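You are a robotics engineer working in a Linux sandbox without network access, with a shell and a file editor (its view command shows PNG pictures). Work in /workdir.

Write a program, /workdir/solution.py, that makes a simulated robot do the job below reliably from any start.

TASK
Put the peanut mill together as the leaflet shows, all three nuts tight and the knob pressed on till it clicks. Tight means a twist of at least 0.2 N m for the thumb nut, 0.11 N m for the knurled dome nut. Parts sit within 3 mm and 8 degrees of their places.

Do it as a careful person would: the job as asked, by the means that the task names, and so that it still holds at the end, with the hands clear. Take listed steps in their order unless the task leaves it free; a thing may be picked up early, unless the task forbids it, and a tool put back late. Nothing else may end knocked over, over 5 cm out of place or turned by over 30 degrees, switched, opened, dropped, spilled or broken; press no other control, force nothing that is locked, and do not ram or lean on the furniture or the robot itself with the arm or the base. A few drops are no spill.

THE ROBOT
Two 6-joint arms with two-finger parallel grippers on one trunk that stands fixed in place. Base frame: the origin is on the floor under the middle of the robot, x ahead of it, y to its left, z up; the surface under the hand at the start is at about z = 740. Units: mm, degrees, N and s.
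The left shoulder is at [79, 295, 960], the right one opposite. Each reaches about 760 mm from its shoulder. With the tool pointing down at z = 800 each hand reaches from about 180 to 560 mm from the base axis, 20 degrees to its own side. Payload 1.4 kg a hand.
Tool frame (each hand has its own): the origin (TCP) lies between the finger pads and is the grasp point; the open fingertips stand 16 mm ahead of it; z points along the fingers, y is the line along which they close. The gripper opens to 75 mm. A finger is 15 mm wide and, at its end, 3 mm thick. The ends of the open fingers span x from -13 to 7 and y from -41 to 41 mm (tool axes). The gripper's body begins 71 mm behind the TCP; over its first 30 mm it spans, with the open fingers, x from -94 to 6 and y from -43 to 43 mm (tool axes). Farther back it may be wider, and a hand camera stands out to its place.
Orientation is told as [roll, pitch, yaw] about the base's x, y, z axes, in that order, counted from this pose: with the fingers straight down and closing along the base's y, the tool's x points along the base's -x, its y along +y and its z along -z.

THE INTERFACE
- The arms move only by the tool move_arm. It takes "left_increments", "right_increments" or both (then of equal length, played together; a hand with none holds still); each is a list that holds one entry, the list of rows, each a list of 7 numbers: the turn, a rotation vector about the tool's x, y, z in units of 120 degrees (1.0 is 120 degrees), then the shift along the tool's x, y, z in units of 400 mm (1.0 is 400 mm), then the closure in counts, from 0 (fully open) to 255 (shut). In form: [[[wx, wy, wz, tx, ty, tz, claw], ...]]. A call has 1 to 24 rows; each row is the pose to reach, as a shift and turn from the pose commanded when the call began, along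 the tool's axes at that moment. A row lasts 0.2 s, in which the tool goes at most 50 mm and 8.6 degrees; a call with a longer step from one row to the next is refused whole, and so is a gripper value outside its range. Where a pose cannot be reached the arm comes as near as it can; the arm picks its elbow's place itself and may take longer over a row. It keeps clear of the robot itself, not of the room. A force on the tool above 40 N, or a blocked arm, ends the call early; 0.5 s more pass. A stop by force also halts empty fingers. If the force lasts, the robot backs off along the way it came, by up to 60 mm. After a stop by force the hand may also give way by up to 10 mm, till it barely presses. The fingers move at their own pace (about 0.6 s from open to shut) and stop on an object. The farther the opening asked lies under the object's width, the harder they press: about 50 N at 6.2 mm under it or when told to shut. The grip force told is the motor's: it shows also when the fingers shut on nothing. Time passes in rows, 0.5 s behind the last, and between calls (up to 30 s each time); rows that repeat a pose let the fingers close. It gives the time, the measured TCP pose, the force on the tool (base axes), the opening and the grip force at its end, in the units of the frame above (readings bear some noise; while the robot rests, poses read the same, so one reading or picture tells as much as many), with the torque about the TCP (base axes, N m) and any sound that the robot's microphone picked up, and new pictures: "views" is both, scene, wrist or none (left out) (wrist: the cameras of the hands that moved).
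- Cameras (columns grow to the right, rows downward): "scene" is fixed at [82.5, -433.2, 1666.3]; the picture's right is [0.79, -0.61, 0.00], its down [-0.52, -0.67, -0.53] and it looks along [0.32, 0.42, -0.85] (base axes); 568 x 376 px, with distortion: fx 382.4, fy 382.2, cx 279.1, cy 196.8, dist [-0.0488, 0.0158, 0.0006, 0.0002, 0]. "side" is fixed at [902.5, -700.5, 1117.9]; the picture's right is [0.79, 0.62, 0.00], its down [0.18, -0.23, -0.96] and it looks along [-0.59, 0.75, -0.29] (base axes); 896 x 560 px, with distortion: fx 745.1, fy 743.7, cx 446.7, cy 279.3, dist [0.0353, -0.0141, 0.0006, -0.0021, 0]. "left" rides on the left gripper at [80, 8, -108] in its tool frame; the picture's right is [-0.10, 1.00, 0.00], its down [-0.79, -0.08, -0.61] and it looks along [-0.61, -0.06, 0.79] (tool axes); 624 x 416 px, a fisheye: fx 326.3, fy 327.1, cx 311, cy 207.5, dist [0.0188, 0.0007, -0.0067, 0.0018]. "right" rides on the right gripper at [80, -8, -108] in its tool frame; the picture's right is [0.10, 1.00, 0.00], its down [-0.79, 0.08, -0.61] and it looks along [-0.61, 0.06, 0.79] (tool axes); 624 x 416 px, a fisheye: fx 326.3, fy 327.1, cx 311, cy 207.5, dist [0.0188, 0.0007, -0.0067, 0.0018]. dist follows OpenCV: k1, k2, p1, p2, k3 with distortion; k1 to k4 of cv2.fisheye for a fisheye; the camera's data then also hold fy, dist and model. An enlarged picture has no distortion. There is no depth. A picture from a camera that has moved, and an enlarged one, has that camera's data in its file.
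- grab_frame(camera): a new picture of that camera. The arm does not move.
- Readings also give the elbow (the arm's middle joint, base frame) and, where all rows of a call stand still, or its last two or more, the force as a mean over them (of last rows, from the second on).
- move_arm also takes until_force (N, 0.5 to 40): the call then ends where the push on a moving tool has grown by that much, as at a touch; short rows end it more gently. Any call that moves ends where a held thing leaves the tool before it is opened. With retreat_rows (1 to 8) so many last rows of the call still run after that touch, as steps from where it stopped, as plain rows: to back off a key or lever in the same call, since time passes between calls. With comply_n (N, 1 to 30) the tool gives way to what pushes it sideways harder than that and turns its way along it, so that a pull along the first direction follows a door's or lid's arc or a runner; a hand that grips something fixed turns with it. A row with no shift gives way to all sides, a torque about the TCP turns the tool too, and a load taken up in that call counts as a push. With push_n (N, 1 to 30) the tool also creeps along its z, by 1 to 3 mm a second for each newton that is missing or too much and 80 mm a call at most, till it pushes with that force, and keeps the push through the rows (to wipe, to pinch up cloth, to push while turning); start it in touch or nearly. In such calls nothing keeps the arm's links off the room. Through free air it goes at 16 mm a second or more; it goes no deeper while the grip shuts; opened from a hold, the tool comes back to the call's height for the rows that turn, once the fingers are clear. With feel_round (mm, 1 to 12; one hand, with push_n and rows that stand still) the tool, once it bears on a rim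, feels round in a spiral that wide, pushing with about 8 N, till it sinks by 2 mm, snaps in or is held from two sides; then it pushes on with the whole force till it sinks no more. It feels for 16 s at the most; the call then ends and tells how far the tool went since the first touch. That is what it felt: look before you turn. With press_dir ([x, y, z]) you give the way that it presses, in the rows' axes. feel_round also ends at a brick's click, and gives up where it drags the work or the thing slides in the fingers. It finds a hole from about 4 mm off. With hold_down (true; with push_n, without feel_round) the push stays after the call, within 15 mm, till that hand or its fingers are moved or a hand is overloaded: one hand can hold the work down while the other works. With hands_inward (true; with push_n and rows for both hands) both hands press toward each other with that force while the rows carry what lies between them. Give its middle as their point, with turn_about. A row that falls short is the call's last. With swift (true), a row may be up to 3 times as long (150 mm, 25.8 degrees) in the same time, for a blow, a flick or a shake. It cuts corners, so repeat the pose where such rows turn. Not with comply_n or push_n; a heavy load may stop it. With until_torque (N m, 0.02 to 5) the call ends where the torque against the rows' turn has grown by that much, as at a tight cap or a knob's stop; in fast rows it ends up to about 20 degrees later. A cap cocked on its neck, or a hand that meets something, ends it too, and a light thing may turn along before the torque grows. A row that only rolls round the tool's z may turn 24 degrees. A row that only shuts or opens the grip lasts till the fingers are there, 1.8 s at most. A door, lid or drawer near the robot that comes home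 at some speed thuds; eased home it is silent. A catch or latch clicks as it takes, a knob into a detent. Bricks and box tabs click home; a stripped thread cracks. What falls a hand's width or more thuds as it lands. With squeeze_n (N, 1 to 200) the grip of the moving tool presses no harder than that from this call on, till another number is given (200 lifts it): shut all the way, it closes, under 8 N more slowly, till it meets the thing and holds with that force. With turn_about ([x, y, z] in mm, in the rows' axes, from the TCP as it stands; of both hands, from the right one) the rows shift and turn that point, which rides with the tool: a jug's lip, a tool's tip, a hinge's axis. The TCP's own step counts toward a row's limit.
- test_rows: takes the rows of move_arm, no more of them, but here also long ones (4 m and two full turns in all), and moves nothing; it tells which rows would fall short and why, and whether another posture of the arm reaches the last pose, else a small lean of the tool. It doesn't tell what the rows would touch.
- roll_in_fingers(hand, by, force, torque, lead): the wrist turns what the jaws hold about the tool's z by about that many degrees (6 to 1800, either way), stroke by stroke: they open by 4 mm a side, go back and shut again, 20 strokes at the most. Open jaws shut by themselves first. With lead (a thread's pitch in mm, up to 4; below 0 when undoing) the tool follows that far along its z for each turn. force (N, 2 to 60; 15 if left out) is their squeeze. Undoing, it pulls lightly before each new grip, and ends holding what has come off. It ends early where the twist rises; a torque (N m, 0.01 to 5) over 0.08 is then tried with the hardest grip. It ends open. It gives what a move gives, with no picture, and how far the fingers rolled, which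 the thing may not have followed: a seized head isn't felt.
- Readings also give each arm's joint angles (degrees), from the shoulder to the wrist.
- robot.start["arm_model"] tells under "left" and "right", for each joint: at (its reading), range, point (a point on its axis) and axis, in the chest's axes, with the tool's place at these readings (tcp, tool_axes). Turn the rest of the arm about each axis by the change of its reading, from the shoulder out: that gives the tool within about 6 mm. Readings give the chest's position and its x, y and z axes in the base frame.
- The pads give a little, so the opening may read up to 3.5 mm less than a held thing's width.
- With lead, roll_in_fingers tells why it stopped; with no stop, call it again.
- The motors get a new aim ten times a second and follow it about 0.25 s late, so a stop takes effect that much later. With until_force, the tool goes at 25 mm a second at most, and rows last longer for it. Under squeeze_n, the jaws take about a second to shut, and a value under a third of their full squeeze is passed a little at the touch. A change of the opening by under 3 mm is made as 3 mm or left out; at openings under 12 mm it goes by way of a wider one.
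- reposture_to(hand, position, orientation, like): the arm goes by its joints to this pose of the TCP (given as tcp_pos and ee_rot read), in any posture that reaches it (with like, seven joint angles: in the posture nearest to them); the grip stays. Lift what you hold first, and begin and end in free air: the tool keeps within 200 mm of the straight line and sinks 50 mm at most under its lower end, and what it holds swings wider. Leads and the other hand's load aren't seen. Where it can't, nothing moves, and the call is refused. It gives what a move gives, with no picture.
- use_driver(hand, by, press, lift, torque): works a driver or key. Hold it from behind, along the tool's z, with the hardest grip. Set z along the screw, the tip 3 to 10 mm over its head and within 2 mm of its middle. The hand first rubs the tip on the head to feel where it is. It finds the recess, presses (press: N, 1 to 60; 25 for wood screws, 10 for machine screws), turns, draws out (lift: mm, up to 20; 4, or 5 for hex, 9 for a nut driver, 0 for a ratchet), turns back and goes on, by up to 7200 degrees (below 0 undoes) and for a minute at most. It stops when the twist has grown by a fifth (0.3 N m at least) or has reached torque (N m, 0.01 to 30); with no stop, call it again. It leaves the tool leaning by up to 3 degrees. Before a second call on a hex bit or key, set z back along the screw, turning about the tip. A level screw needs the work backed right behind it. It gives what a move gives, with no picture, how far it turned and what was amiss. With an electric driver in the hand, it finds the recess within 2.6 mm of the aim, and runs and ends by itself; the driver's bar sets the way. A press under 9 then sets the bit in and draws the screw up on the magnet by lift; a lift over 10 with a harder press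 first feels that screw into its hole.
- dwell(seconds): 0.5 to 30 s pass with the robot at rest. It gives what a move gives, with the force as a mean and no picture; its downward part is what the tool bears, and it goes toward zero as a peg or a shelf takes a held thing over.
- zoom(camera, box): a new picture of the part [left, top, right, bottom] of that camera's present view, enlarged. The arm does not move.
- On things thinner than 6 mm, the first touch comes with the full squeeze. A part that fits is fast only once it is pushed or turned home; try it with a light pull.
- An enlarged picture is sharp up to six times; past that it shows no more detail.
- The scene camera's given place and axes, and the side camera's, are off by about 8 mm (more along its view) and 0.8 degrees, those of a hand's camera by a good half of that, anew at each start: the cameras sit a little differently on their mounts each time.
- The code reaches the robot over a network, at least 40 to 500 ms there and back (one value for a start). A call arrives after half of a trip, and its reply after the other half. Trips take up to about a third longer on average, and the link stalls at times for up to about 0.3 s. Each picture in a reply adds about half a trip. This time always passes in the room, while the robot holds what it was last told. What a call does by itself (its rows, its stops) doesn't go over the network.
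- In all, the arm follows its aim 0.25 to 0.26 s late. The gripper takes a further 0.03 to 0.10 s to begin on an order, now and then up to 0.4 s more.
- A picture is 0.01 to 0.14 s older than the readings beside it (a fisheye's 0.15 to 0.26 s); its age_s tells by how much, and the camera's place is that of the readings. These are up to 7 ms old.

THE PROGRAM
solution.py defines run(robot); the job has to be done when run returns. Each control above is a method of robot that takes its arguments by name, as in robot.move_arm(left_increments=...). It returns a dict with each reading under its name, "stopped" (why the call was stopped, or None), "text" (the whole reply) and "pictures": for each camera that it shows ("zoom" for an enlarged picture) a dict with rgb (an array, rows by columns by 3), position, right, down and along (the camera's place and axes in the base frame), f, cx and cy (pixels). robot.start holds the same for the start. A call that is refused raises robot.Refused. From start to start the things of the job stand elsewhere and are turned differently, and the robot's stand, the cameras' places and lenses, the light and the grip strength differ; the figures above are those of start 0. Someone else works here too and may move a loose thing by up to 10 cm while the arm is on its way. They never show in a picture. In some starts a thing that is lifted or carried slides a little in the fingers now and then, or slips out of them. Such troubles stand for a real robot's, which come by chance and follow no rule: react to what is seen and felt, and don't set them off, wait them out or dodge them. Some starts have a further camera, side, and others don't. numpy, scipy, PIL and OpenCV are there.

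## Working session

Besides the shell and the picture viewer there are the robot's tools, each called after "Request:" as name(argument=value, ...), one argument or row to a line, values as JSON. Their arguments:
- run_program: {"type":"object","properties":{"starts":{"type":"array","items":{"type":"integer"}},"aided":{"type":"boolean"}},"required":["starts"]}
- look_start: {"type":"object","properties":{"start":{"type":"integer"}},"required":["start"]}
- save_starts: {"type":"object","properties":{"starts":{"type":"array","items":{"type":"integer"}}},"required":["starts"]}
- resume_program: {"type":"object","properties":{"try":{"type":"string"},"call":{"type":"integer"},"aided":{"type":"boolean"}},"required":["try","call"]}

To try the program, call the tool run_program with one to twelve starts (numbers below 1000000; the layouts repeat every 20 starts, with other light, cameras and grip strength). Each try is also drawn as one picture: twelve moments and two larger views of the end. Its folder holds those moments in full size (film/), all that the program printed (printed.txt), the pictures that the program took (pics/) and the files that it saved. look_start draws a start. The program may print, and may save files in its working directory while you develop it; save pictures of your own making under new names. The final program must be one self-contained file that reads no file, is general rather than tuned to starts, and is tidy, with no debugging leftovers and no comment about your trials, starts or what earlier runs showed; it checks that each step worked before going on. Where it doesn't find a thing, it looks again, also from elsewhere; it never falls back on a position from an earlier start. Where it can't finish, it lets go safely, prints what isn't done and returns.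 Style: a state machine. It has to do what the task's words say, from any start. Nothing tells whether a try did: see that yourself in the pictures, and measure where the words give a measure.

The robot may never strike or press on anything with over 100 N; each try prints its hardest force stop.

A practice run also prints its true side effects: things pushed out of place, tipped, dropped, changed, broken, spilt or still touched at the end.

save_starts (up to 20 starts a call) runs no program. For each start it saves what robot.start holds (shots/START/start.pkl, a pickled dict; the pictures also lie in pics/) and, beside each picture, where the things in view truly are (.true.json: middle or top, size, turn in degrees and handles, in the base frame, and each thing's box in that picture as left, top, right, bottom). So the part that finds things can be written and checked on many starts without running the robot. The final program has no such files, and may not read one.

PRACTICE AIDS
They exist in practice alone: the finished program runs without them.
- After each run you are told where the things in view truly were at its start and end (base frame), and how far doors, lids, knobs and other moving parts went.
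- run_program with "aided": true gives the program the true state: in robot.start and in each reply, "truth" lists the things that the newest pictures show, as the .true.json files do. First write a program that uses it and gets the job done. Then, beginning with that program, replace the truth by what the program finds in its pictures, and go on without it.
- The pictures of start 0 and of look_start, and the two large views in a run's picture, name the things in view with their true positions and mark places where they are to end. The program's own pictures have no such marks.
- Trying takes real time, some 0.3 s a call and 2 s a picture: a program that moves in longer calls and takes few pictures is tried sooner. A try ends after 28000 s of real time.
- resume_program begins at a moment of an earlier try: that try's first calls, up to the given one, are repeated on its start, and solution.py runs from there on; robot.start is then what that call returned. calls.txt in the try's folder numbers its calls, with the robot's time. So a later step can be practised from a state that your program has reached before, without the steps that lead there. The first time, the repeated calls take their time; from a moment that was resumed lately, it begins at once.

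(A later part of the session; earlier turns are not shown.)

```bash
cd /workdir/dev; cat src/d_vision.py src/e_arm.py
```

```text
# ----------------------------------------------------------------------------
# Pictures, and fitting outlines to them.
# ----------------------------------------------------------------------------


class Frame:
    """A pose that a fit may change against its parent, to within about `turn` and `shift` (base axes) of `home`."""

    def __init__(self, T, turn=0.0, shift=0.0, parent=None, pivot=None, home=None):
        self.T, self.parent = rigid(T), parent
        self.pivot = T[:3, 3].copy() if pivot is None else np.array(pivot, float)
        self.sigma = np.maximum(np.r_[np.broadcast_to(turn, 3), np.broadcast_to(shift, 3)], 1e-6)
        home = T if home is None else home
        self.moved = np.r_[rotvec(T[:3, :3] @ home[:3, :3].T), (T - home)[:3, 3]]

    def chain(self):
        return [self] + (self.parent.chain() if self.parent else [])


def lens_pixels(lens, rays):
    """Pixels of rays that are given in the camera's axes."""
    x, y, z = rays[..., 0], rays[..., 1], rays[..., 2]
    if lens.get("model") == "fisheye":
        r = np.hypot(x, y) + 1e-9
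        t = np.arctan2(r, z)
        gain = t * np.polyval([*lens["dist"][::-1], 1], t * t) / r
    else:
        gain = 1 / np.maximum(z, 1e-3)
    return np.stack([lens["f"] * x * gain + lens["cx"], lens.get("fy", lens["f"]) * y * gain + lens["cy"]], -1)


class View:
    """A picture whose camera sits at `mount` on a frame."""

    def __init__(self, picture, frame, mount=np.eye(4)):
        self.picture, self.frame, self.mount = picture, frame, mount
        self.f, self.rgb = picture["f"], picture["rgb"]
        self.size = np.array(self.rgb.shape[1::-1])
        self.image = cv2.GaussianBlur(np.log(self.rgb.astype(np.float32) + 24), (0, 0), 0.8)
        self.levels = {0: self.image, 1: self.image}
        self.hands = []
        self.blind = np.zeros(self.rgb.shape[:2], np.uint8)

    @property
    def T(self):
        return self.frame.T @ self.mount

    def pixels(self, rays):
        return lens_pixels(self.picture, rays)

    def project(self, points):
        return self.pixels(apply(inv(self.T), points))

    def shows(self, pixels):
        inside = np.all((pixels > 2) & (pixels < self.size - 3), axis=-1)
        at = np.clip(pixels, 0, self.size - 1).astype(int)
        return inside & (self.blind[at[..., 1], at[..., 0]] == 0)

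    def sample(self, pixels, image=None):
        pixels = np.clip(pixels, -9, 9999).astype(np.float32)
        return cv2.remap(self.image if image is None else image, pixels, None, cv2.INTER_LINEAR,
                         borderMode=cv2.BORDER_REPLICATE)

    def blurred(self, pixels):
        """The image, smoothed for samples that lie so many pixels apart."""
        level = int(round(2 * np.log2(max(pixels, 1))))
        if level not in self.levels:
            self.levels[level] = cv2.GaussianBlur(self.image, (0, 0), 0.42 * 2 ** (level / 2))
        return self.levels[level]

    def outline(self, shape, T, others=()):
        """The edges of a shape that this picture shows, past other (shape, pose) pairs."""
        eye = self.T[:3, 3]
        points, tangents = shape.outline(apply(inv(T), eye))
        world = apply(T, points)
        seen = self.shows(self.project(world))
        screens = [(other, place, -0.15) for other, place in others if place is not T]
        for other, place, margin in screens + [(hand, frame.T, 0.8) for hand, frame in self.hands]:
            if seen.any():
                back = inv(place)
                seen[seen] = ~other.hides(apply(back, world[seen]), apply(back, eye), margin)
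        return points[seen], tangents[seen]


def edge_field(image, floor):
    """Per pixel, the doubled angle of the colour gradient as a vector that saturates at length 1."""
    gx = cv2.Sobel(image, cv2.CV_32F, 1, 0, scale=1 / 8)
    gy = cv2.Sobel(image, cv2.CV_32F, 0, 1, scale=1 / 8)
    ones = np.ones((1, 3), np.float32)
    xx, yy, xy = (cv2.transform(a, ones) for a in (gx * gx, gy * gy, gx * gy))
    power = xx + yy
    scale = 1 / (power + 0.5 * cv2.blur(power, (5, 5)) + floor ** 2)
    return cv2.merge([(xx - yy) * scale, 2 * xy * scale]) * 1.25


def doubled_normals(along):
    along = unit(along)
    return np.stack([along[..., 1] ** 2 - along[..., 0] ** 2, -2 * along[..., 0] * along[..., 1]], -1)


class Patch:
    """The edges in a picture round a point, as a camera would see them that looks at it, or straight down."""

    def __init__(self, view, centre, radius, grain, down=False):
        C = view.T
        self.eye = C[:3, 3]
        self.axes = turn_onto(C[:3, 2], -UP if down else centre - self.eye) @ C[:3, :3]
        aside, depth = np.split((centre - self.eye) @ self.axes, [2])
        half = int(radius / grain) + 2
        self.f, self.corner = depth[0] / grain, aside / grain - half
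        u, v = np.meshgrid(*(self.corner[:, None] + np.arange(2 * half + 1)))
        pixels = view.pixels(np.stack([u, v, 0 * u + self.f], -1) @ (self.axes.T @ C[:3, :3]))
        image = view.sample(pixels, view.blurred(view.f * grain / norm(centre - self.eye)))
        self.field = cv2.GaussianBlur(edge_field(image, 0.016) * view.shows(pixels)[..., None], (0, 0), 0.6)

    def flat(self, points):
        P = (points - self.eye) @ self.axes
        return P[:, :2] / P[:, 2:] * self.f - self.corner

    def scores(self, points, tangents, shifts):
        """How well edges (base frame) match at each of the shifts, summed over their points."""
        if len(points) < 5:
            return np.zeros(len(shifts))
        at = self.flat(points)
        low = np.floor(at.min(0))
        cells = np.round(at - low).astype(int)
        template = np.zeros((*(cells.max(0)[::-1] + 1), 2), np.float32)
        if max(template.shape) > len(self.field):
            return np.zeros(len(shifts))
        np.add.at(template, (cells[:, 1], cells[:, 0]), doubled_normals(self.flat(points + 0.1 * tangents) - at))
        table = cv2.matchTemplate(self.field, template, cv2.TM_CCORR)
        middle = points.mean(0, keepdims=True)
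        corners = low + self.flat(middle + shifts) - self.flat(middle)
        return ndimage.map_coordinates(table, corners.T[::-1], order=1)


def shift_grid(reach, step):
    """All shifts within a reach along x, y and z."""
    axes = [np.arange(-int(r / s), int(r / s) + 1) * s for r, s, _ in np.broadcast(reach, step, UP)]
    return np.stack(np.meshgrid(*axes), -1).reshape(-1, 3)


def search(views, shape, poses, reach, grain, others=(), down=False):
    """Slides each pose of a shape to where the pictures match it best. Returns (score, pose), best first."""
    middles = np.array([apply(T, shape.middle) for T in poses])
    radius = shape.radius + 1.3 * np.max(reach) + norm(middles - middles.mean(0), axis=1).max()
    patches = [Patch(view, middles.mean(0), 1.15 * radius, grain, down) for view in views]
    shifts = shift_grid(reach, grain * np.array([0.8, 0.8, 1.4 if down else 0.8]))
    results, traced = [], None
    for T in poses:
        if traced is None or gap(T, traced)[1] > 12 * DEG:
            traced, outlines = T, [view.outline(shape, T, others) for view in views]
        scores = sum(patch.scores(apply(T, points), tangents @ T[:3, :3].T, shifts)
                     for patch, (points, tangents) in zip(patches, outlines))
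        count = sum(len(points) for points, _ in outlines) + 10
        results.append((scores.max() / count, shifted(T, shifts[scores.argmax()])))
    return best_first(results)


class Match:
    """The colour steps that one picture shows across the edges of one shape, within `reach` mm."""

    def __init__(self, view, frame, points, tangents, reach, weight=1.0):
        self.view, self.frame, self.points, self.weight = view, frame, points, weight
        M = inv(view.T) @ frame.T
        X = apply(M, points)
        self.depth = float(norm(X, axis=1).mean())
        rays = unit(X)
        self.normals = unit(np.cross(rays, tangents @ M[:3, :3].T))
        along = np.cross(self.normals, rays)
        self.pixel = self.depth / view.f
        step = max(0.7 * self.pixel, reach / 20)
        n = max(int(reach / step), 5) + 2
        lines = rays[:, None] + self.normals[:, None] * (np.arange(-n, n + 1) * step / self.depth)[:, None]
        spread = max(self.pixel, 0.3) / self.depth
        pixels = [view.pixels(lines + k * spread * along[:, None]) for k in (-1, 0, 1)]
        profile = sum(view.sample(p) for p in pixels) / 3
        slope = norm(profile[:, 2:] - profile[:, :-2], axis=2) * view.shows(pixels[1][:, 1:-1])
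        left, mid, right = slope[:, :-2], slope[:, 1:-1], slope[:, 2:]
        peaks = np.where((mid > left) & (mid >= right) & (left > 0) & (right > 0), mid, 0)
        fine = 0.5 * (right - left) / np.maximum(2 * mid - left - right, 1e-6)
        order = np.argsort(-peaks, axis=1)[:, :5]
        peaks = np.take_along_axis(peaks, order, 1)
        self.found = (order - (n - 2) + np.clip(np.take_along_axis(fine, order, 1), -1, 1)) * step
        self.strength = peaks ** 3 / (peaks ** 3 + 0.035 ** 3 + (0.25 * peaks[:, :1]) ** 3)

    def residuals(self, sigma):
        """Per edge point: place, direction of the miss, miss in mm, and the trust in it."""
        C = self.view.T
        world = apply(self.frame.T, self.points)
        normals = self.normals @ C[:3, :3].T
        reach = norm(world - C[:3, 3], axis=1)
        miss = self.found - (np.sum((world - C[:3, 3]) * normals, 1) * self.depth / reach)[:, None]
        like = self.strength * np.exp(-0.5 * (miss / max(sigma, 0.7 * self.pixel)) ** 2)
        total = like.sum(1)
        mean = (like ** 2 * miss).sum(1) / ((like ** 2).sum(1) + 1e-12)
        return world, normals * (self.depth / reach)[:, None], mean, total / (total + 0.15)

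    def score(self, sigma=0.3):
        return float(self.residuals(sigma)[3].mean())


def information(matches, pivot):
    """How firmly the matches fix a turn about the pivot and a shift."""
    total = np.zeros((6, 6))
    for m in matches:
        world, normals, _, trust = m.residuals(0.3)
        J = np.c_[np.cross(world - pivot, normals), normals]
        total += J.T @ (J * trust[:, None]) / (0.35 + m.pixel ** 2)
    return total


def adjust(matches, sigmas):
    """Moves all frames that the matches hang on till the edges agree, ever more strictly."""
    frames = list({id(f): f for m in matches for f in m.frame.chain() + m.view.frame.chain()}.values())
    column = {id(f): slice(6 * i, 6 * i + 6) for i, f in enumerate(frames)}
    scale = np.concatenate([f.sigma for f in frames])
    for sigma in sigmas:
        H, g = np.eye(len(scale)), -np.concatenate([f.moved for f in frames]) / scale
        for m in matches:
            world, normals, miss, trust = m.residuals(sigma)
            J = np.zeros((len(world), len(scale)))
            for sign, chain in ((1, m.frame.chain()), (-1, m.view.frame.chain())):
                for f in chain:
                    J[:, column[id(f)]] += sign * np.c_[np.cross(world - f.pivot, normals), normals]
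            J *= scale
            w = m.weight * trust / (0.5 ** 2 + m.pixel ** 2 + sigma ** 2)
            H += J.T @ (J * w[:, None])
            g += J.T @ (w * miss)
        step = np.linalg.solve(H, g) * scale
        motion = {id(f): shifted(about(f.pivot, rot(step[column[id(f)]][:3])), step[column[id(f)]][3:]) for f in frames}
        for f in frames:
            f.moved += step[column[id(f)]]
            for link in f.chain():
                f.T, f.pivot = motion[id(link)] @ f.T, apply(motion[id(link)], f.pivot)
# ----------------------------------------------------------------------------
# The arms: kinematics, the errors of their readings, and plain motions.
# ----------------------------------------------------------------------------

DOWN = np.diag([-1.0, 1.0, -1.0])
UPPER, FORE, FORE_BEND, WRIST = 264.0, np.hypot(245, 60), np.arctan2(60, 245), 74.0
HAND = np.array([44.0, 0.0, 166.3])
JOINTS_LOW = np.array([-100, -45, 24, -84, -82, -114]) * DEG
JOINTS_HIGH = np.array([100, 110, 160, 84, 82, 114]) * DEG
# What is known beforehand of an arm's errors: lean (2) and shift (3) of its foot, joint offsets (6), sag (3).
ERROR_MEAN = np.r_[np.array([0.2, -0.7]) * DEG, 0, 0, 1, np.array([0, 0.4, 0, 0, 0, 0, 0.3, 0.3, 0.8]) * DEG]
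ERROR_SIGMA = np.r_[np.array([0.15, 0.25]) * DEG, 12, 4, 5, np.array([0.7, 0.6, 0.7, 3, 3, 3, 0.3, 0.5, 0.5]) * DEG]
STIFFNESS = np.array([80.0, 80, 80, 12, 12, 12])  # of the joints, N m per radian
GIVE = 98.0  # how far an aim may lie beyond the tool
FULL_OPENING = 75.0


class Trouble(Exception):
    """Something did not go as planned."""


def tool_axes(yaw, tilt):
    """The tool, leaning forward by `tilt` about the line along which the fingers close."""
    return rz(yaw) @ ry(-tilt) @ DOWN


def camera_pose(picture):
    R = Rotation.from_matrix(np.array([picture["right"], picture["down"], picture["along"]]).T)
    return pose(R.as_matrix(), picture["position"])


def eased(count):
    """Fractions of a way that start and end gently, at most 1 / count apart."""
    steps = np.r_[0.3, 0.7, np.ones(max(int(np.ceil(count - 1.8)), 0)), 0.6, 0.2] if count > 1 else np.ones(1)
    return np.cumsum(steps) / steps.sum()


class Arm:
    """One arm. `read` and `command` are poses as the motors count them; all others are true poses."""

    def __init__(self, robot, name):
        self.robot, self.name, self.side = robot, name, 1 if name == "left" else -1
        self.shoulder = np.array([60.0, 300.0 * self.side, 960.0])
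        self.prior = ERROR_MEAN * np.r_[self.side, np.ones(len(ERROR_MEAN) - 1)]
        self.errors, self.bias = self.prior.copy(), np.eye(4)
        self.clicked = False
        self.note(robot.start)
        self.command, self.claw, self.trim = self.read.copy(), 0.0, np.zeros(6)
        self.lens = robot.start["pictures"][name]
        self.told_mount = inv(self.read) @ camera_pose(self.lens)
        self.mount = self.told_mount.copy()
        self.hold = self.held = self.grip = None

    def note(self, reply):
        turn = Rotation.from_euler("xyz", reply[self.name + "_ee_rot"], degrees=True)
        self.read = pose(turn.as_matrix() @ DOWN, reply[self.name + "_tcp_pos"])
        self.opening = reply[self.name + "_opening"]
        self.force = np.array(reply[self.name + "_contact_force"])
        self.moment = np.array(reply[self.name + "_moment"])
        self.clicked |= "snap" in reply["text"] or "click" in reply["text"]
        self.reply = reply

    def links(self, q):
        """The elbow's place, and the poses of the wrist and the tool."""
        A = rz(q[0])
        elbow = self.shoulder + 20 * A[:, 0] + A @ ry(q[1])[:, 2] * UPPER
        wrist = pose(A @ ry(q[1] + q[2] + q[3]), elbow + A @ ry(q[1] + q[2] - FORE_BEND)[:, 2] * FORE)
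        R = wrist[:3, :3] @ rx(q[4]) @ rz(q[5])
        return elbow, wrist, pose(R, apply(wrist, WRIST * UP) + R @ HAND)

    def solve(self, T):
        """Joint angles for a pose; beyond reach, the elbow comes out straight."""
        w = T[:3, 3] - T[:3, :3] @ HAND - self.shoulder
        M = rz(-heading(w)) @ T[:3, :3]
        pitch = np.arctan2(M[0, 2], M[2, 2]) % (2 * np.pi)
        r, z = norm(w[:2]) - 20 - WRIST * np.sin(pitch), w[2] - WRIST * np.cos(pitch)
        bend = np.arccos(np.clip((r * r + z * z - UPPER ** 2 - FORE ** 2) / (2 * UPPER * FORE), -1, 1))
        lean = np.arctan2(r, z) - np.arctan2(FORE * np.sin(bend), UPPER + FORE * np.cos(bend))
        return np.array([heading(w), lean, bend + FORE_BEND, pitch - lean - bend - FORE_BEND,
                         -np.arcsin(np.clip(M[1, 2], -1, 1)), np.arctan2(M[1, 0], M[1, 1])])

    def foot(self, errors):
        return self.bias @ shifted(about(self.shoulder, rx(errors[0]) @ ry(errors[1])), errors[2:5])

    def joint_errors(self, q, errors):
        upper, fore, hand = np.sin([q[1], q[1] + q[2] - FORE_BEND, q[1] + q[2] + q[3]])
        return errors[5:11] + np.r_[0, errors[11:] * [upper + 0.6 * fore, fore, hand], 0, 0]

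    def pose_at(self, q, errors=None):
        errors = self.errors if errors is None else errors
        return self.foot(errors) @ self.links(q + self.joint_errors(q, errors))[2]

    def joints_for(self, T):
        q = self.solve(inv(self.foot(self.errors)) @ T)
        return q - self.joint_errors(q - self.joint_errors(q, self.errors), self.errors)

    def slack(self, T):
        """How far the joints stay from their limits at a pose; below zero it is out of reach."""
        q = self.joints_for(T)
        return min((q - JOINTS_LOW).min(), (JOINTS_HIGH - q).min())

    @property
    def q(self):
        return self.solve(self.read)

    @property
    def T(self):
        return self.pose_at(self.q)

    def seen_at(self, T):
        """Takes note of where a picture shows the tool to be."""
        self.bias = rigid(T @ inv(self.T) @ self.bias)

    def aim(self, q):
        T, (turn, shift) = self.links(q)[2], self.trim.reshape(2, 3) @ rz(q[0]).T
        return pose(rot(turn) @ T[:3, :3], T[:3, 3] + shift)

    def bearing(self, goal, force):
        """The aim with which the soft joints exert a force while the tool is held at a pose."""
        q = self.joints_for(goal)
        levers = np.array([(self.links(q + nudge)[2] - self.links(q)[2])[:3, 3] for nudge in 1e-3 * np.eye(6)])
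        return self.aim(q + levers @ force / STIFFNESS)

    def strength(self, goal):
        """The hardest downward force before the arm counts as blocked."""
        return 20 * GIVE / gap(self.bearing(goal, -20 * UP), self.links(self.joints_for(goal))[2])[0]

    def play(self, aims, **options):
        """Sends a row for each aim. Returns whether a torque that was asked for ended it."""
        for first in range(0, len(aims), 24):
            steps = [inv(self.command) @ T for T in aims[first:first + 24]]
            rows = [np.r_[rotvec(D[:3, :3]) / (120 * DEG), D[:3, 3] / 400, self.claw].tolist() for D in steps]
            self.note(self.robot.move_arm(**{self.name + "_increments": [rows]}, **options))
            self.command = aims[first + len(rows) - 1]
            stop = self.reply["stopped"] or ("out of reach" if "out of reach" in self.reply["text"] else None)
            if stop:
                self.command, self.trim = self.read.copy(), np.zeros(6)
                if "until_torque" in options and "torque" in stop:
                    return True
                raise Trouble(f"the {self.name} arm stopped: {stop}")
        return False

    def follow(self, poses, **options):
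        return self.play([self.aim(self.joints_for(T)) for T in poses], **options)

    def glide(self, end, step):
        distance, angle = gap(self.command, end)
        self.play([blend(self.command, end, t) for t in eased(max(distance / step, angle / (6 * DEG)))] + [end])

    def line(self, goal, step=20.0):
        """Goes straight to a pose, by at most `step` mm a row."""
        self.glide(self.aim(self.joints_for(goal)), step)

    def relax(self):
        """Stops pushing and pulling."""
        self.trim = np.zeros(6)
        self.glide(self.read, 8.0)

    def sweep(self, route, step):
        """Goes by its joints through the postures of a route."""
        aims, here = [], self.solve(self.command)
        for there in (self.solve(self.aim(q)) for q in route):
            probes = [self.links(q)[2] for q in np.linspace(here, there, 13)]
            distance, angle = np.max([gap(A, B) for A, B in zip(probes, probes[1:])], axis=0)
            count = max(12 * distance / step, 12 * angle / (8 * DEG), np.abs(there - here).max() / (8 * DEG))
            aims += [self.links(here + (there - here) * t)[2] for t in eased(count)]
            here = there
        self.play(aims)

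    def miss(self, goal):
        """The turn and shift that are still missing to a pose."""
        T = self.T
        return np.r_[rotvec(goal[:3, :3] @ T[:3, :3].T), goal[:3, 3] - T[:3, 3]]

    def make_up(self, miss, height=True):
        """Aims beyond the goal by what friction and weight hold the tool back."""
        limit = np.r_[[5 * DEG] * 3, 18, 8, 24] if self.held else np.r_[[1.5 * DEG] * 3, 6, 6, 8]
        local = (miss.reshape(2, 3) @ rz(self.q[0])).ravel()
        self.trim = np.clip(self.trim + local * [0.7, 0.7, 0.7, 0.8, 0.8, 0.75 * height], -limit, limit)

    def settle(self, goal, across=0.6, height=1.3, angle=0.7 * DEG, step=20.0, tries=6):
        """Goes straight to a pose and corrects till the readings show the tool there."""
        for _ in range(tries):
            self.line(goal, step)
            miss = self.miss(goal)
            if norm(miss[3:5]) < across and abs(miss[5]) < height and norm(miss[:3]) < angle:
                return
            self.make_up(miss, abs(miss[5]) > 0.6 * height)

    def jaws(self, opening, squeeze=200):
        self.claw = 255 * (1 - min(opening, FULL_OPENING) / FULL_OPENING)
        self.play([self.command] * 2, squeeze_n=squeeze)
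```

```bash
cd /workdir/dev; cat src/f_scene.py src/g_look.py
```

```text
# ----------------------------------------------------------------------------
# What is known of the room, and ways through it.
# ----------------------------------------------------------------------------

TABLE = 740.0
WORKPLACE = np.array([520.0, -25.0, TABLE])
CHEST = Shape([Slab(-100, 125, 720, 1, 700, 905)] + [Slab(0, 115, 110, 1, 900, 1010, y) for y in (-300, 300)], pitch=30)
# Spaces that the arms keep out of: high by the wall, behind the boards, and low over the table till it is charted.
OVERHEAD = Shape([Slab(-200, 1200, 400, 1, 1170, 1500, 710)], pitch=60)
BEHIND = Shape([Slab(235, 600, 1600, 1, TABLE, TABLE + 300)], pitch=60)
UNCHARTED = Shape([Slab(200, 900, 1400, 1, TABLE, TABLE + 125)], pitch=60)


class Thing:
    """`T` is None while it is held or missing. `lift` is how far a fitted part is over its seat."""

    def __init__(self, name):
        self.name, self.kind = name, name if name in SHAPES else name.split()[-1]
        self.shape, self.T, self.lift = SHAPES[self.kind], None, 0.0
        self.brought = self.fitted = self.done = name == "stand"

    @property
    def middle(self):
        return apply(self.T, self.shape.middle)


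def resting(shape, R, point, height=TABLE + 9):
    """The pose in which a shape rests at a height, with its middle over a point."""
    return pose(R, [*(point - R @ shape.middle)[:2], height - (shape.rim @ R[2]).min()])


def carried(T, balls):
    return np.c_[apply(T, balls[:, :3]), balls[:, 3]]


def arm_balls(arm, T):
    """Balls that cover the forearm and the wrist when the tool is at a pose."""
    elbow, wrist, _ = arm.links(arm.solve(T))
    centres = np.vstack([np.linspace(elbow, wrist[:3, 3], 5), apply(wrist, [(0, 0, WRIST), (-60, 0, WRIST)])])
    return np.c_[centres, np.full(len(centres), 44.0)]


def room(balls, bodies, enough=40.0):
    """The smallest gap between balls and (shape, pose) pairs or the table, up to `enough`."""
    least = min(enough, (balls[:, 2] - balls[:, 3]).min() - TABLE)
    for shape, T in bodies:
        local = apply(inv(T), balls[:, :3])
        near = np.maximum(shape.low - local, local - shape.high).max(1) - balls[:, 3] < least + 4
        if near.any():
            least = min(least, (shape.distance(local[near]) - balls[near, 3]).min())
    return least


class Balls:
    """Balls as an obstacle."""

    def __init__(self, balls):
        self.balls = balls
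        self.low, self.high = (balls[:, :3] - balls[:, 3:]).min(0), (balls[:, :3] + balls[:, 3:]).max(0)

    def distance(self, P):
        return (cdist(P, self.balls[:, :3]) - self.balls[:, 3]).min(1)


def arm_body(arm, T, opening=FULL_OPENING):
    """An arm as an obstacle for the other one."""
    hand = gripper_balls(round(opening))
    hand = np.vstack([hand[:-13:9], hand[-13:]]) + [0, 0, 0, 12]
    return Balls(np.vstack([carried(T, hand), arm_balls(arm, T) + [0, 0, 0, 12]])), np.eye(4)


class Scene:
    def __init__(self, robot):
        self.robot = robot
        self.arms = [Arm(robot, "left"), Arm(robot, "right")]
        self.things = {name: Thing(name) for name in ("stand", "left board", "right board", *SEATS)}
        self.stand, *self.boards = list(self.things.values())[:3]
        self.furniture = [(shape, np.eye(4)) for shape in (CHEST, OVERHEAD, UNCHARTED)]

    def charted(self):
        self.furniture[-1] = BEHIND, pose(p=[self.between_boards[0], 0, 0])

    def other(self, arm):
        return self.arms[arm is self.arms[0]]

    @property
    def between_boards(self):
        return np.mean([board.T[:3, 3] for board in self.boards], axis=0)

    @property
    def clicked(self):
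        return any(arm.clicked for arm in self.arms)

    @property
    def mill(self):
        return [thing for thing in self.things.values() if thing.fitted]

    def bodies(self, *left_out):
        return [(t.shape, t.T) for t in self.things.values() if t.T is not None and t not in left_out]

    def obstacles(self, arm, *left_out):
        other = self.other(arm)
        load = [(other.held.shape, other.T @ other.grip)] if other.held and other.held not in left_out else []
        return self.bodies(*left_out) + self.furniture + [arm_body(other, other.T, other.opening)] + load

    def clearance(self, arm, T, obstacles, opening=None, loaded=True):
        """The gap round an arm, with what it holds, at a pose."""
        balls = [carried(T, gripper_balls(round(opening or arm.opening))), arm_balls(arm, T)]
        if arm.held and loaded:
            balls.append(carried(T @ arm.grip, arm.held.shape.balls))
        return room(np.vstack(balls), obstacles)

    def raised(self, arm, T, height):
        """A posture over a pose, drawn back as far as the arm's reach demands."""
        if height <= T[2, 3]:
            return arm.joints_for(T)
        T = shifted(T, UP * (height - T[2, 3]))
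        back = -unit((T[:3, 3] - arm.shoulder) * [1, 1, 0])
        return next((arm.joints_for(shifted(T, back * d)) for d in (0, 15, -15, 30, -30, 60, -60, 100, 150)
                     if arm.slack(shifted(T, back * d)) > 0), None)

    def passable(self, arm, route, obstacles, ends, margin):
        """Whether a route keeps the margin, which may shrink toward the gaps that its two ends have."""
        for here, there in zip(route, route[1:]):
            distance, angle = gap(arm.pose_at(here), arm.pose_at(there))
            count = int(max(distance / 16, angle / (6 * DEG))) + 1
            for k in sorted(range(1, count + 1), key=lambda k: k * 0.618 % 1):
                T = arm.pose_at(here + (there - here) * k / count)
                needed = min([margin] + [least - 1.5 + 0.12 * gap(T, end)[0] for end, least in ends])
                if self.clearance(arm, T, obstacles) < needed:
                    return False
        return True

    def route(self, arm, goal):
        obstacles = self.obstacles(arm)
        ends = [(T, self.clearance(arm, T, obstacles)) for T in (arm.T, goal)]
        lowest = min(arm.T[2, 3], goal[2, 3])
        detours = [[], [arm.joints_for(rest_pose(arm))]]
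        for margin, detour, height in product((20, 9), detours, [0, *np.arange(lowest + 40, 1090, 40)]):
            vias = [self.raised(arm, T, height) for T in (arm.T, goal)]
            if any(q is None for q in vias):
                continue
            route = [arm.q, vias[0], *detour, vias[1], arm.joints_for(goal)]
            route = [q for q, after in zip(route, route[1:]) if norm(q - after) > 0.01] + route[-1:]
            if self.passable(arm, route, obstacles, ends, margin):
                return route[1:] or route
        return None

    def travel(self, arm, goal):
        arm.bias = np.eye(4)
        if not arm.held:
            arm.trim = np.zeros(6)
        if gap(arm.T, goal)[0] < 6 and gap(arm.T, goal)[1] < 2 * DEG:
            return
        route, other = self.route(arm, goal), self.other(arm)
        if not route and not other.hold and (aside := self.route(other, rest_pose(other))):
            other.sweep(aside, 42.0)
            route = self.route(arm, goal)
        if not route:
            raise Trouble(f"no free way for the {arm.name} arm")
        arm.sweep(route, 28.0 if arm.held else 42.0)

    def park(self):
        for arm in sorted(self.arms, key=lambda arm: -arm.T[2, 3]):
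            self.travel(arm, rest_pose(arm))


def rest_pose(arm):
    return pose(tool_axes(0, 20 * DEG), [340, 370 * arm.side, 980])
# ----------------------------------------------------------------------------
# Looking with the hand cameras, and calibrating them and the arms.
# ----------------------------------------------------------------------------

PLAY = 0.2 * DEG, 1.1  # how far a calibrated tool may be from where it is reckoned


def view_pose(arm, target, distance, zenith, yaw, aside=20 * DEG):
    """The tool pose whose camera sees a target `aside` from the direction of the fingers."""
    R = tool_axes(yaw, zenith - aside)
    return pose(R, target - distance * tool_axes(yaw, zenith)[:, 2] - R @ arm.mount[:3, 3])


def look_from(scene, arm, target, yaw, zenith=68 * DEG, distance=270.0):
    """Brings a camera as near as it can get to the given line of sight on a target."""
    obstacles, options = scene.obstacles(arm), []
    for turn, dip, farther in product(range(-75, 76, 15), (0, -10, 10, -20, 20, -32, 30, -42), (0, -30, 30, -60, 60, 100, 160)):
        options.append((-(turn / 25) ** 2 - (dip / 15) ** 2 - (farther / 50) ** 2, distance + farther, zenith + dip * DEG, yaw + turn * DEG))
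    for margin, (_, *sight) in product((30, 14), best_first(options)):
        T = view_pose(arm, target, *sight)
        if arm.slack(T) > 5 * DEG and scene.clearance(arm, T, obstacles, FULL_OPENING) > margin:
            scene.travel(arm, T)
            if arm.opening < FULL_OPENING - 3:
                arm.jaws(FULL_OPENING)
            return
    raise Trouble(f"the {arm.name} camera finds no place to look from")


def snap(scene, arm, centre=None, radius=0.0, play=PLAY):
    """A hand camera's view: all of it, or a ball in it enlarged."""
    if centre is None:
        picture = scene.robot.grab_frame(camera=arm.name)["pictures"][arm.name]
    else:
        local = apply(inv(arm.T @ arm.mount), centre)
        size = np.array(arm.lens["rgb"].shape[1::-1])
        half = np.clip(arm.lens["f"] * np.arctan(radius / norm(local)), size[0] / 12, size[1] / 2 - 1)
        middle = np.clip(lens_pixels(arm.lens, local), half, size - half)
        box = np.r_[middle - half, middle + half].round().astype(int).tolist()
        picture = scene.robot.zoom(camera=arm.name, box=box)["pictures"]["zoom"]
    arm.read = camera_pose(picture) @ inv(arm.told_mount)
    view = View(picture, Frame(arm.T, *play), arm.mount)
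    other = scene.other(arm)
    view.hands = [(gripper_shape(round(arm.opening)), view.frame), (gripper_shape(round(other.opening)), Frame(other.T))]
    return view


def fit(views, placed, reaches, others=()):
    """Fits (shape, frame) pairs to pictures, looking ever less far for their edges. Returns the last matches."""
    for reach in reaches:
        bodies = [(shape, frame.T) for shape, frame in placed] + list(others)
        outlines = [(view, frame, *view.outline(shape, frame.T, bodies)) for view in views for shape, frame in placed]
        matches = [Match(*outline, reach) for outline in outlines if len(outline[2]) > 7]
        if matches:
            adjust(matches, reach * np.array([0.4, 0.3, 0.22, 0.16]))
    return matches


def agreement(matches, frame=None):
    """The share of a frame's edge points that the pictures confirm, from 0 to 1."""
    trust = [m.residuals(0.3)[3] for m in matches if frame in (None, m.frame)]
    return float(np.concatenate(trust).mean() / 0.87) if trust else 0.0


def refined(views, shape, T, reaches, others=()):
    """Fits a single shape. Returns its agreement and its pose."""
    frame = Frame(T, 4 * DEG, 4.0, pivot=apply(T, shape.middle))
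    return agreement(fit(views, [(shape, frame)], reaches, others)), frame.T


def nudged(shape, T, size):
    """A pose, and the ones next to it in which the shape's ends have moved by `size` mm."""
    middle, steps = apply(T, shape.middle), (0, -size / shape.radius, size / shape.radius)
    return [about(middle, rot(T[:3, :3] @ turn)) @ T for turn in product(steps, steps, [0] if shape.round else steps)]


def hunt(views, shape, T, reach, sizes, others=()):
    """Like `refined`, but it also tries poses that lie too far off for a fit to find."""
    found = T
    for size in sizes:
        found = search(views, shape, nudged(shape, found, size), reach, max(size / 4, 0.6), others)[0][1]
        reach = np.minimum(reach, size / 2)
    (score, near), (rival, far) = (refined(views, shape, start, (1.8, 1), others) for start in (T, found))
    return (rival, far) if rival > score + 0.02 else (score, near)


def calibrate_camera(scene, arm):
    """Finds the camera's place on the gripper from the edges of the fingers."""
    tool, camera = Frame(np.eye(4)), Frame(arm.told_mount, 0.3 * DEG, 8.0)
    tips = lens_pixels(arm.lens, apply(inv(arm.told_mount), [0, 0, 0]))
    box = np.r_[tips - [150, 85], tips + [150, 85]].round().astype(int).tolist()
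    shots = []
    for opening in (20, 48, FULL_OPENING):
        arm.jaws(opening)
        picture = scene.robot.zoom(camera=arm.name, box=box)["pictures"]["zoom"]
        shots.append((View(picture, camera), *finger_edges(arm.opening)))
    patches = [Patch(view, np.zeros(3), 125, 0.7) for view, _, _ in shots]
    across = shift_grid((12, 12, 0), 0.6) @ camera.T[:3, :3].T
    depths = np.outer(np.arange(-24, 25, 2), camera.T[:3, 2])
    scores = np.array([sum(patch.scores(points + depth, tangents, across) for patch, (_, points, tangents) in zip(patches, shots))
                       for depth in depths])
    row, column = np.unravel_index(scores.argmax(), scores.shape)
    camera.T = shifted(camera.T, -depths[row] - across[column])
    for reach in (3, 2, 1.2, 0.8):
        matches = [Match(view, tool, points, tangents, reach, weight=3) for view, points, tangents in shots]
        adjust(matches, reach * np.array([0.4, 0.3, 0.2]))
    if agreement(matches) < 0.7:
        raise Trouble(f"the {arm.name} camera does not show its fingers clearly")
    arm.mount = camera.T


class Sighting:
    """Where one camera saw the stand, and how surely."""

    def __init__(self, arm, view, stand, reach):
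        start = search([view], stand.shape, [stand.T], (reach, reach, 0), 2.5)[0][1]
        frame = Frame(start, 4 * DEG, 12.0, pivot=apply(start, [0, 0, 20]))
        matches = fit([view], [(stand.shape, frame)], (10, 6, 3, 1.5))
        self.arm, self.q, self.seen = arm, arm.q, inv(view.frame.T) @ frame.T
        self.agreement = agreement(matches)
        spread = 4 * np.linalg.inv(information(matches, frame.T[:3, 3]) + 1e-6 * np.eye(6))
        self.weights = np.linalg.cholesky(np.linalg.inv(spread + np.diag(np.repeat([0.08 * DEG, 0.5], 3) ** 2))).T

    def stand_pose(self, errors=None):
        return self.arm.pose_at(self.q, errors) @ self.seen


def calibrate_arms(arms, sightings):
    """Sets the arms' errors so that all sightings show one stand, flat on the table. Returns its pose."""
    first = sightings[0].stand_pose()

    def unpack(x):
        stand = pose(rz(heading(first[:, 0]) + x[0] * DEG), [first[0, 3] + x[1], first[1, 3] + x[2], TABLE])
        return stand, {arm: arm.prior + ERROR_SIGMA * part for arm, part in zip(arms, x[3:].reshape(2, -1))}

    def misses(x):
        stand, errors = unpack(x)
        seen = [s.stand_pose(errors[s.arm]) for s in sightings]
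        return np.concatenate([x[3:]] + [s.weights @ np.r_[rotvec(T[:3, :3] @ stand[:3, :3].T), (T - stand)[:3, 3]]
                                         for s, T in zip(sightings, seen)])

    result = least_squares(misses, np.zeros(3 + 2 * len(ERROR_SIGMA)), max_nfev=8)
    stand, errors = unpack(least_squares(misses, result.x, loss="soft_l1", f_scale=2.0, max_nfev=8).x)
    for arm in arms:
        arm.errors = errors[arm]
    return stand
```

```bash
cd /workdir/dev; cat src/h_plan.py src/l_job.py
```

```text
# ----------------------------------------------------------------------------
# Where the parts go, and how to hold them.
# ----------------------------------------------------------------------------


@dataclass
class Seat:
    """A part's place on its base. The lifts are heights over that place."""

    base: str
    z: float
    entry: float  # the lift at which a close fit begins
    rest: float = 0.0  # the lift at which the hand lets go
    clear: float = 0.0  # the lift that clears the shaft, if that is more than the entry
    x: float = 0.0
    keyed: bool = False  # whether it has to line up with the stand
    loose: float = 0.0  # the lift at which it stays till it is fastened

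    @property
    def hover(self):
        return max(self.entry, self.clear) + 14


SEATS = {
    "cup": Seat("stand", 10.5, 3.3),
    "deck": Seat("stand", 70, 46, keyed=True),
    "ring": Seat("deck", 10, 10, rest=1.5),
    "shaft": Seat("deck", 0, 10, clear=30),
    "auger": Seat("shaft", 28, 93),
    "seal": Seat("ring", 10, 10, rest=3, clear=101),
    "hopper": Seat("stand", 94, 22, clear=97, keyed=True),
    "left nut": Seat("stand", 99.5, 16.5, rest=8, x=POST_X, loose=8),
    "right nut": Seat("stand", 99.5, 16.5, rest=8, x=-POST_X, loose=8),
    "lid": Seat("shaft", 69, 52),
    "spacer": Seat("shaft", 93, 28, rest=3),
    "crank": Seat("shaft", 98, 23),
    "dome": Seat("shaft", 111.2, 9.8, rest=6.3, loose=6),
    "knob": Seat("crank", 5, 17.6, rest=4, x=PIN_X, loose=1.5),
}
REVERSIBLE = ("ring", "auger", "seal", "spacer")


@dataclass
class Hold:
    """The fingers close on a part at `height` on its axis, with the point `pad` (tool x and z)."""

    width: float
    height: float
    pad: tuple
    x: float = 0.0
    squeeze: float = 200.0
    inside: bool = False
    shut: float = 0.0
    roll: float = 0.0  # degrees by which that axis is laid over about the part's x axis
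    spins: range = range(0, 360, 15)

    @property
    def point(self):
        return np.array([self.x, 0, self.height])

    def tool(self, spin, tilt):
        """The tool's pose in the part's frame."""
        R = rx(self.roll * DEG) @ tool_axes(spin, tilt)
        return pose(R, self.point - R @ [self.pad[0], 0, self.pad[1]])

    def fits(self, opening):
        """Whether shut fingers that stand so far apart can be holding the part."""
        return (self.shut if 0 < self.shut < self.width else self.width) - 5 < opening < self.width + 3

    def opening(self, spare):
        return self.width - spare if self.inside else min(self.width + spare, FULL_OPENING)


HOLDS = {
    "post": Hold(16.4, 46, (-2, 3)),
    "pin": Hold(8, 12.5, (0.5, 8)),
    "cup": Hold(52, 38, (-2, 3), squeeze=20),
    "deck": Hold(34, 17.8, (2, 12), inside=True, shut=60),
    "ring": Hold(40, 16.5, (1.5, 11)),
    "shaft": Hold(8, 80, (-2, 3)),
    "auger": Hold(20.4, 16, (0, 9)),
    "seal": Hold(54.3, 2, (4, 12.5), shut=35),
    "hopper": Hold(60.2, 40, (-2, 3)),
    "nut": Hold(27, 10.5, (1, 10.5)),
    "lid": Hold(22, 19.5, (1, 10.5)),
    "spacer": Hold(20, 3, (3, 12)),
    "crank": Hold(21.8, 9, (1.5, 11)),
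    "dome": Hold(24.4, 8.5, (1.5, 11.5)),
    "knob": Hold(27.3, 26, (0, 7)),
}
ALONG = range(0, 360, 180)
OTHER_HOLDS = {
    "deck": [Hold(55.6, 12, (1, 10), spins=ALONG)],
    "shaft": [Hold(8, 55, (2, 11))],
    "hopper": [Hold(60.2, 28, (0, 7))],
    "lid": [Hold(60, 9, (2, 11))],
    "crank": [Hold(5, 2.5, (1, 11), x=30, roll=roll, spins=ALONG) for roll in (90, -90)] + [Hold(12, 4, (2, 12), x=30, spins=ALONG)],
}


def design_pose(scene, thing):
    """Where a fitted part is if all parts under it sit just as they should."""
    if thing is scene.stand:
        return thing.T
    seat = SEATS[thing.name]
    return pose(upright(thing.T)[:3, :3], apply(design_pose(scene, scene.things[seat.base]), [seat.x, 0, seat.z + thing.lift]))


def seat_pose(scene, thing, lift=0.0, spin=0.0):
    """A part's pose over its seat: upright, and in line with the spot where the fit begins."""
    seat = SEATS[thing.name]
    mouth = apply(scene.things[seat.base].T, [seat.x, 0, seat.z + seat.entry])
    return pose(rz(heading(scene.stand.T[:, 0]) + spin), mouth + UP * (lift - seat.entry))


def backed(T, distance, hold=None):
    """A tool pose, drawn back from what it holds."""
    return shifted(T, distance * (0.6 * UP if hold and hold.inside else -T[:3, 2]))


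def comfort(arm, *poses):
    """From 0 at the joints' limits to 1 well inside them; below 0 out of reach."""
    return min(min(arm.slack(T) for T in poses) / (35 * DEG), 1.0)


@dataclass
class Grasp:
    score: float
    arm: Arm
    hold: Hold
    tool: np.ndarray  # in the part's frame
    opening: float
    spin: float = 0.0  # of the part on its seat
    rest: float = 0.0
    stopover: np.ndarray = None  # the pose in which to set the part down if it cannot go to its seat at once


def pick_room(scene, arm, hold, goal, obstacles):
    """The best opening with which to reach round a part, and the gap that is left."""
    shut = scene.clearance(arm, goal, obstacles, hold.width)

    def least(spare):
        gaps = [scene.clearance(arm, backed(goal, d, hold), obstacles, hold.opening(spare)) - d / 15 for d in (0, 12, 25, 45)]
        return min(*gaps, shut, spare / 4)

    return max((round(least(spare), 1), hold.opening(spare)) for spare in (16, 10, 6)) if shut > 0.4 else (shut, 0.0)


def fits_round(thing, hold, tool):
    fingers = carried(tool, gripper_balls(round(hold.width + 3)))
    return hold.inside or (thing.shape.distance(fingers[:, :3]) - fingers[:, 3]).min() > 0.3


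def pick_options(scene, thing, T, hold, steepest):
    """All ways to take a part at pose T, with the tool at most `steepest` degrees off the hold's axis, best first."""
    tilts = (30, 35, 40, 45) if hold.inside else [*range(-165, 20, 15), *range(20, 51, 5), *range(60, 181, 10)]
    obstacles, options = scene.bodies(thing) + scene.furniture, []
    for arm, tilt, spin in product(scene.arms, [t for t in tilts if abs(t) <= steepest], hold.spins):
        goal = T @ hold.tool(spin * DEG, tilt * DEG)
        if goal[2, 2] < -0.5 and (ease := comfort(arm, goal)) > 0:
            ease = min(ease, comfort(arm, backed(goal, 45, hold), shifted(goal, 30 * UP)))
            if ease > 0:
                across = max(-arm.side * goal[1, 3] - 50, 0)
                awkward = abs(tilt - 35) / 25 + 0.5 * abs(arm.joints_for(goal)[5]) + abs(goal[2, 1]) + across / 30
                options.append((3 * ease - awkward, arm, goal))
    for score, arm, goal in best_first(options):
        for rise in (0, 2, 3.5) if fits_round(thing, hold, inv(T) @ goal) else ():
            least, opening = pick_room(scene, arm, hold, shifted(goal, rise * UP), obstacles)
            if least > 0.4:
                yield Grasp(score + least - rise, arm, hold, inv(T) @ shifted(goal, rise * UP), opening)
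                break


def plan_seating(scene, thing, grasp):
    """Fills in the best way to bring a part that is held so to its seat. Returns whether there is one."""
    arm, hold, seat = grasp.arm, grasp.hold, SEATS[thing.name]
    obstacles, options = scene.bodies(thing) + scene.furniture, []
    for spin in np.arange(0, 360, 180 if seat.keyed else 15) * DEG:
        top, bottom = (seat_pose(scene, thing, lift, spin) @ grasp.tool for lift in (seat.hover + 10, seat.rest))
        if (ease := comfort(arm, top)) > 0.15 and (ease := min(ease, comfort(arm, bottom, backed(bottom, 45, hold)))) > 0.15:
            options.append((4 * ease - abs(arm.joints_for(top)[5]), spin, bottom))
    for (score, spin, bottom), drop in product(best_first(options)[:5], np.arange(0, max(seat.entry - seat.rest - 45, 1), 8)):
        if scene.clearance(arm, shifted(bottom, UP * (drop + 3)), obstacles, hold.opening(10)) > 1.5 + 5 * (drop > 0):
            grasp.score, grasp.spin, grasp.rest = grasp.score + score - drop / 10, spin, seat.rest + drop
            return True
    return False


def direct_grasps(scene, thing, T):
    """Grasps that take a part from pose T to its seat."""
    holds = [hold for hold in (HOLDS[thing.kind], *OTHER_HOLDS.get(thing.kind, ())) if not hold.roll]
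    for hold in holds:
        found = False
        for grasp in pick_options(scene, thing, T, hold, 100):
            if plan_seating(scene, thing, grasp):
                found = True
                yield grasp
        if found:
            return


def free_spots(scene, arm, thing):
    """The three best level places with room round them that an arm reaches well."""
    rims, spots = np.vstack([apply(T, shape.rim) for shape, T in scene.bodies(thing)]), []
    for point in shift_grid((100, 400, 0), 25) + scene.between_boards - [20, 0, 0]:
        edge = min(BOARD.flat_distance(apply(inv(board.T), point)) for board in scene.boards)
        point[2] += 9 * (edge < 0)
        over = (rims - point)[rims[:, 2] > point[2] + 2]
        space = min(abs(edge) + 15, (norm(over[:, :2], axis=1) - over[:, 2] / 2).min())
        spots.append((min(space - thing.shape.radius, 55) - abs(norm((point - arm.shoulder)[:2]) - 390) / 5, point))
    return [point for _, point in best_first(spots)[:3]]


def stopovers(scene, thing, grasp, spots, lean):
    """Poses at a lean, best first, in which a part that is held so can be let go just over the table."""
    arm, obstacles, options = grasp.arm, scene.bodies(thing) + scene.furniture, []
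    for spin in np.array([0, np.pi]) - heading(grasp.tool[:, 1]) if thing.shape.round else [0.0]:
        T = resting(thing.shape, rx(lean * DEG) @ rz(spin), np.zeros(3), 1.0)
        fingers = carried(T @ grasp.tool, gripper_balls(round(grasp.hold.opening(8))))
        drop = max(1.2 - (fingers[:, 2] - fingers[:, 3]).min(), 0)
        for spot, yaw in product(spots, np.arange(0, 360, 15) * DEG) if drop < 3 else ():
            place = pose(rz(yaw), spot + drop * UP) @ T
            goal = place @ grasp.tool
            if (ease := comfort(arm, goal, backed(goal, 45, grasp.hold), shifted(goal, 35 * UP))) > 0.1:
                options.append((4 * ease - 0.5 * abs(arm.joints_for(goal)[5]) - drop, place))
    for _, place in best_first(options):
        if scene.clearance(arm, place @ grasp.tool, obstacles, grasp.hold.opening(8), loaded=False) > 0.8:
            yield place


def resting_place(scene, thing, grasp):
    """A pose in which to put a held part back on the table."""
    spots = free_spots(scene, grasp.arm, thing)
    for lean in (95, 75, 55) if thing.kind == "shaft" else (0, 25, -25, 45, -45, 90, -90, 180):
        for place in stopovers(scene, thing, grasp, spots, lean):
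            return place
    raise Trouble(f"there is no room to set the {thing.name} down")


def plan_stopover(scene, thing):
    """A grasp that sets a part down so that it falls upright, or failing that, lays it on its side."""
    spots = {arm: free_spots(scene, arm, thing) for arm in scene.arms}
    grasps = best_first((grasp.score, grasp) for hold in (HOLDS[thing.kind], *OTHER_HOLDS.get(thing.kind, ()))
                        for grasp in pick_options(scene, thing, thing.T, hold, 180))
    leans = [0, 25, -25, 45, -45] + [90, -90, 97] * int(thing.shape.round or thing.T[2, 2] < -0.5)
    for lean, (_, grasp) in product(leans, grasps):
        for place in islice(stopovers(scene, thing, grasp, spots[grasp.arm], lean), 8):
            if abs(lean) < 50 or not thing.shape.round or any(direct_grasps(scene, thing, place)):
                grasp.stopover = place
                return grasp
    raise Trouble(f"no hand can take the {thing.name}")


def plan_grasp(scene, thing, attempt=0):
    """The best grasp that takes a part from where it lies to its seat, or else a step toward it.

    Each further attempt gets another one.
    """
    flipped = thing.T @ about(thing.shape.middle, rx(np.pi))
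    poses = [T for T in (thing.T, flipped) if T[2, 2] > -0.3] if thing.kind in REVERSIBLE else [thing.T]
    plans = [(grasp.score, grasp, T) for T in poses for grasp in islice(direct_grasps(scene, thing, T), 30)]
    if not plans:
        return plan_stopover(scene, thing)
    _, grasp, thing.T = best_first(plans)[4 * attempt % len(plans)]
    return grasp
# ----------------------------------------------------------------------------
# The job, as a state machine.
# ----------------------------------------------------------------------------

# The parts that are laid out on each side, those that are easiest to tell first.
SIDES = {
    "left": ("seal", "left nut", "deck", "ring", "shaft", "cup", "auger"),
    "right": ("hopper", "spacer", "lid", "knob", "right nut", "crank", "dome"),
}
FASTENINGS = {"nut": tighten_nut, "dome": tighten_dome, "knob": press_knob}
SETBACKS_PER_STEP = 8


class State(Enum):
    CHOOSE = auto()
    CALIBRATE = auto()
    FIND = auto()
    POSITION = auto()
    PICK = auto()
    SET_DOWN = auto()
    INSERT = auto()
    CHECK = auto()
    FASTEN = auto()
    ALIGN = auto()
    RECOVER = auto()
    FINISH = auto()
    DONE = auto()


class Job:
    """Each state is the method of that name, and returns the next state. Any trouble leads to RECOVER."""

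    def __init__(self, robot):
        self.scene, self.troubles = Scene(robot), (Trouble, robot.Refused)
        self.parts = [self.scene.things[name] for name in SEATS]
        self.calibrated = self.positioned = self.aligned = False
        self.grasp, self.setbacks = None, Counter()

    def run(self):
        state = State.CHOOSE
        while state is not State.DONE:
            try:
                state = getattr(self, state.name.lower())()
            except self.troubles as trouble:
                print(f"{state.name}: {trouble}")
                self.setbacks[self.step] += 1
                state = State.RECOVER if self.attempt < SETBACKS_PER_STEP else State.FINISH

    @property
    def part(self):
        """The first part in the leaflet's order that is not done."""
        return next((part for part in self.parts if not part.done), None)

    @property
    def step(self):
        return self.calibrated, self.positioned, self.part

    @property
    def attempt(self):
        return self.setbacks[self.step]

    def choose(self):
        if not self.calibrated:
            return State.CALIBRATE
        if any(arm.held for arm in self.scene.arms):
            return State.INSERT if self.grasp.stopover is None else State.SET_DOWN
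        if any(part.T is None for part in self.parts):
            return State.FIND
        if not self.positioned:
            return State.POSITION
        if self.part:
            return State.FASTEN if self.part.fitted else State.PICK
        return State.FINISH if self.aligned else State.ALIGN

    def calibrate(self):
        scene, sightings = self.scene, []
        scene.stand.T = None
        for arm in scene.arms:
            arm.errors = arm.prior.copy()
        for arm in scene.arms[::-1 if self.attempt % 2 else 1]:
            scene.park()
            look_from(scene, arm, WORKPLACE, -arm.side * (32 - 8 * self.attempt) * DEG, 45 * DEG, 400)
            calibrate_camera(scene, arm)
            sight_stand(scene, arm, sightings, self.attempt)
        self.calibrated = True
        return State.CHOOSE

    def find(self):
        """Looks for missing parts: on the mill if they have been there, then on their side, then on the other."""
        scene, part = self.scene, self.part
        if part.T is None and part.brought:
            seen_seated(scene, part, SEATS[part.name].loose, self.attempt)
        rounds = [(arm, arm) for arm in scene.arms] + [(arm, scene.other(arm)) for arm in scene.arms if self.attempt > 1]
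        for arm, side in rounds:
            missing = [scene.things[name] for name in SIDES[side.name] if scene.things[name].T is None]
            if missing:
                find_things(scene, arm, missing, self.attempt)
        if missing := [part.name for part in self.parts if part.T is None]:
            raise Trouble("not found: " + ", ".join(missing))
        scene.charted()
        return State.CHOOSE

    def position(self):
        position_stand(self.scene)
        self.positioned = True
        return State.CHOOSE

    def pick(self):
        self.grasp = plan_grasp(self.scene, self.part, self.attempt)
        pick(self.scene, self.part, self.grasp)
        for arm in self.scene.arms:
            arm.clicked = False
        return State.CHOOSE

    def set_down(self):
        set_down(self.scene, self.grasp.arm, self.grasp.stopover)
        return State.CHOOSE

    def insert(self):
        hover(self.scene, self.grasp)
        insertion = Insertion(self.scene, self.grasp)
        insertion.run()
        if self.part.kind == "crank":
            insertion.point_toward(crank_hand(self.scene).side)
        release(self.grasp.arm, 12)
        return State.CHECK

    def check(self):
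        scene, part, arm, loose = self.scene, self.part, self.grasp.arm, SEATS[self.part.name].loose
        fall = max((part.T - seat_pose(scene, part, loose))[2, 3], 0)
        if not (seated(scene, [arm, scene.other(arm)], part, loose, fall) or seen_seated(scene, part, loose)):
            raise Trouble(f"the {part.name} does not sit in its place")
        return State.FASTEN

    def fasten(self):
        part = self.part
        if part.kind in FASTENINGS:
            FASTENINGS[part.kind](self.scene, part)
            if not any(seen_seated(self.scene, part, 0.0, attempt) for attempt in range(2)):
                raise Trouble(f"the {part.name} has not gone all the way down")
        part.done = True
        return State.CHOOSE

    def align(self):
        turn_crank(self.scene, np.sign(self.scene.things["crank"].T[1, 0]), 4 * DEG)
        self.aligned = True
        return State.CHOOSE

    def recover(self):
        """Frees the hands, but for a part that is still well held, and checks that the stand has not moved."""
        scene = self.scene
        for arm in scene.arms:
            if arm.held and not arm.hold.fits(arm.opening):
                arm.held = arm.grip = None
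            if arm.held:
                arm.relax()
                if self.attempt % 3 == 0:
                    self.grasp.stopover = resting_place(scene, arm.held, self.grasp)
            elif arm.hold:
                release(arm)
        if self.calibrated and not any(arm.held for arm in scene.arms):
            scene.park()
            locate_stand(scene, scene.arms[self.attempt % 2])
        return State.CHOOSE

    def finish(self):
        """Clears the hands, and tells what is not done."""
        scene = self.scene
        for arm in sorted(scene.arms, key=lambda arm: bool(arm.hold)):
            try:
                if arm.held and not on_mill(scene, arm.held, arm.T @ arm.grip):
                    set_down(scene, arm, resting_place(scene, arm.held, self.grasp))
                if arm.hold:
                    release(arm)
                scene.travel(arm, rest_pose(arm))
            except self.troubles as trouble:
                print(f"The {arm.name} hand is not clear: {trouble}")
        left = [part.name for part in self.parts if not part.done] + ["lining up the crank"] * (not self.aligned)
        print("Not done: " + ", ".join(left) if left else "The mill is assembled.")
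        return State.DONE


def run(robot):
    cv2.setNumThreads(1)
    Job(robot).run()
```

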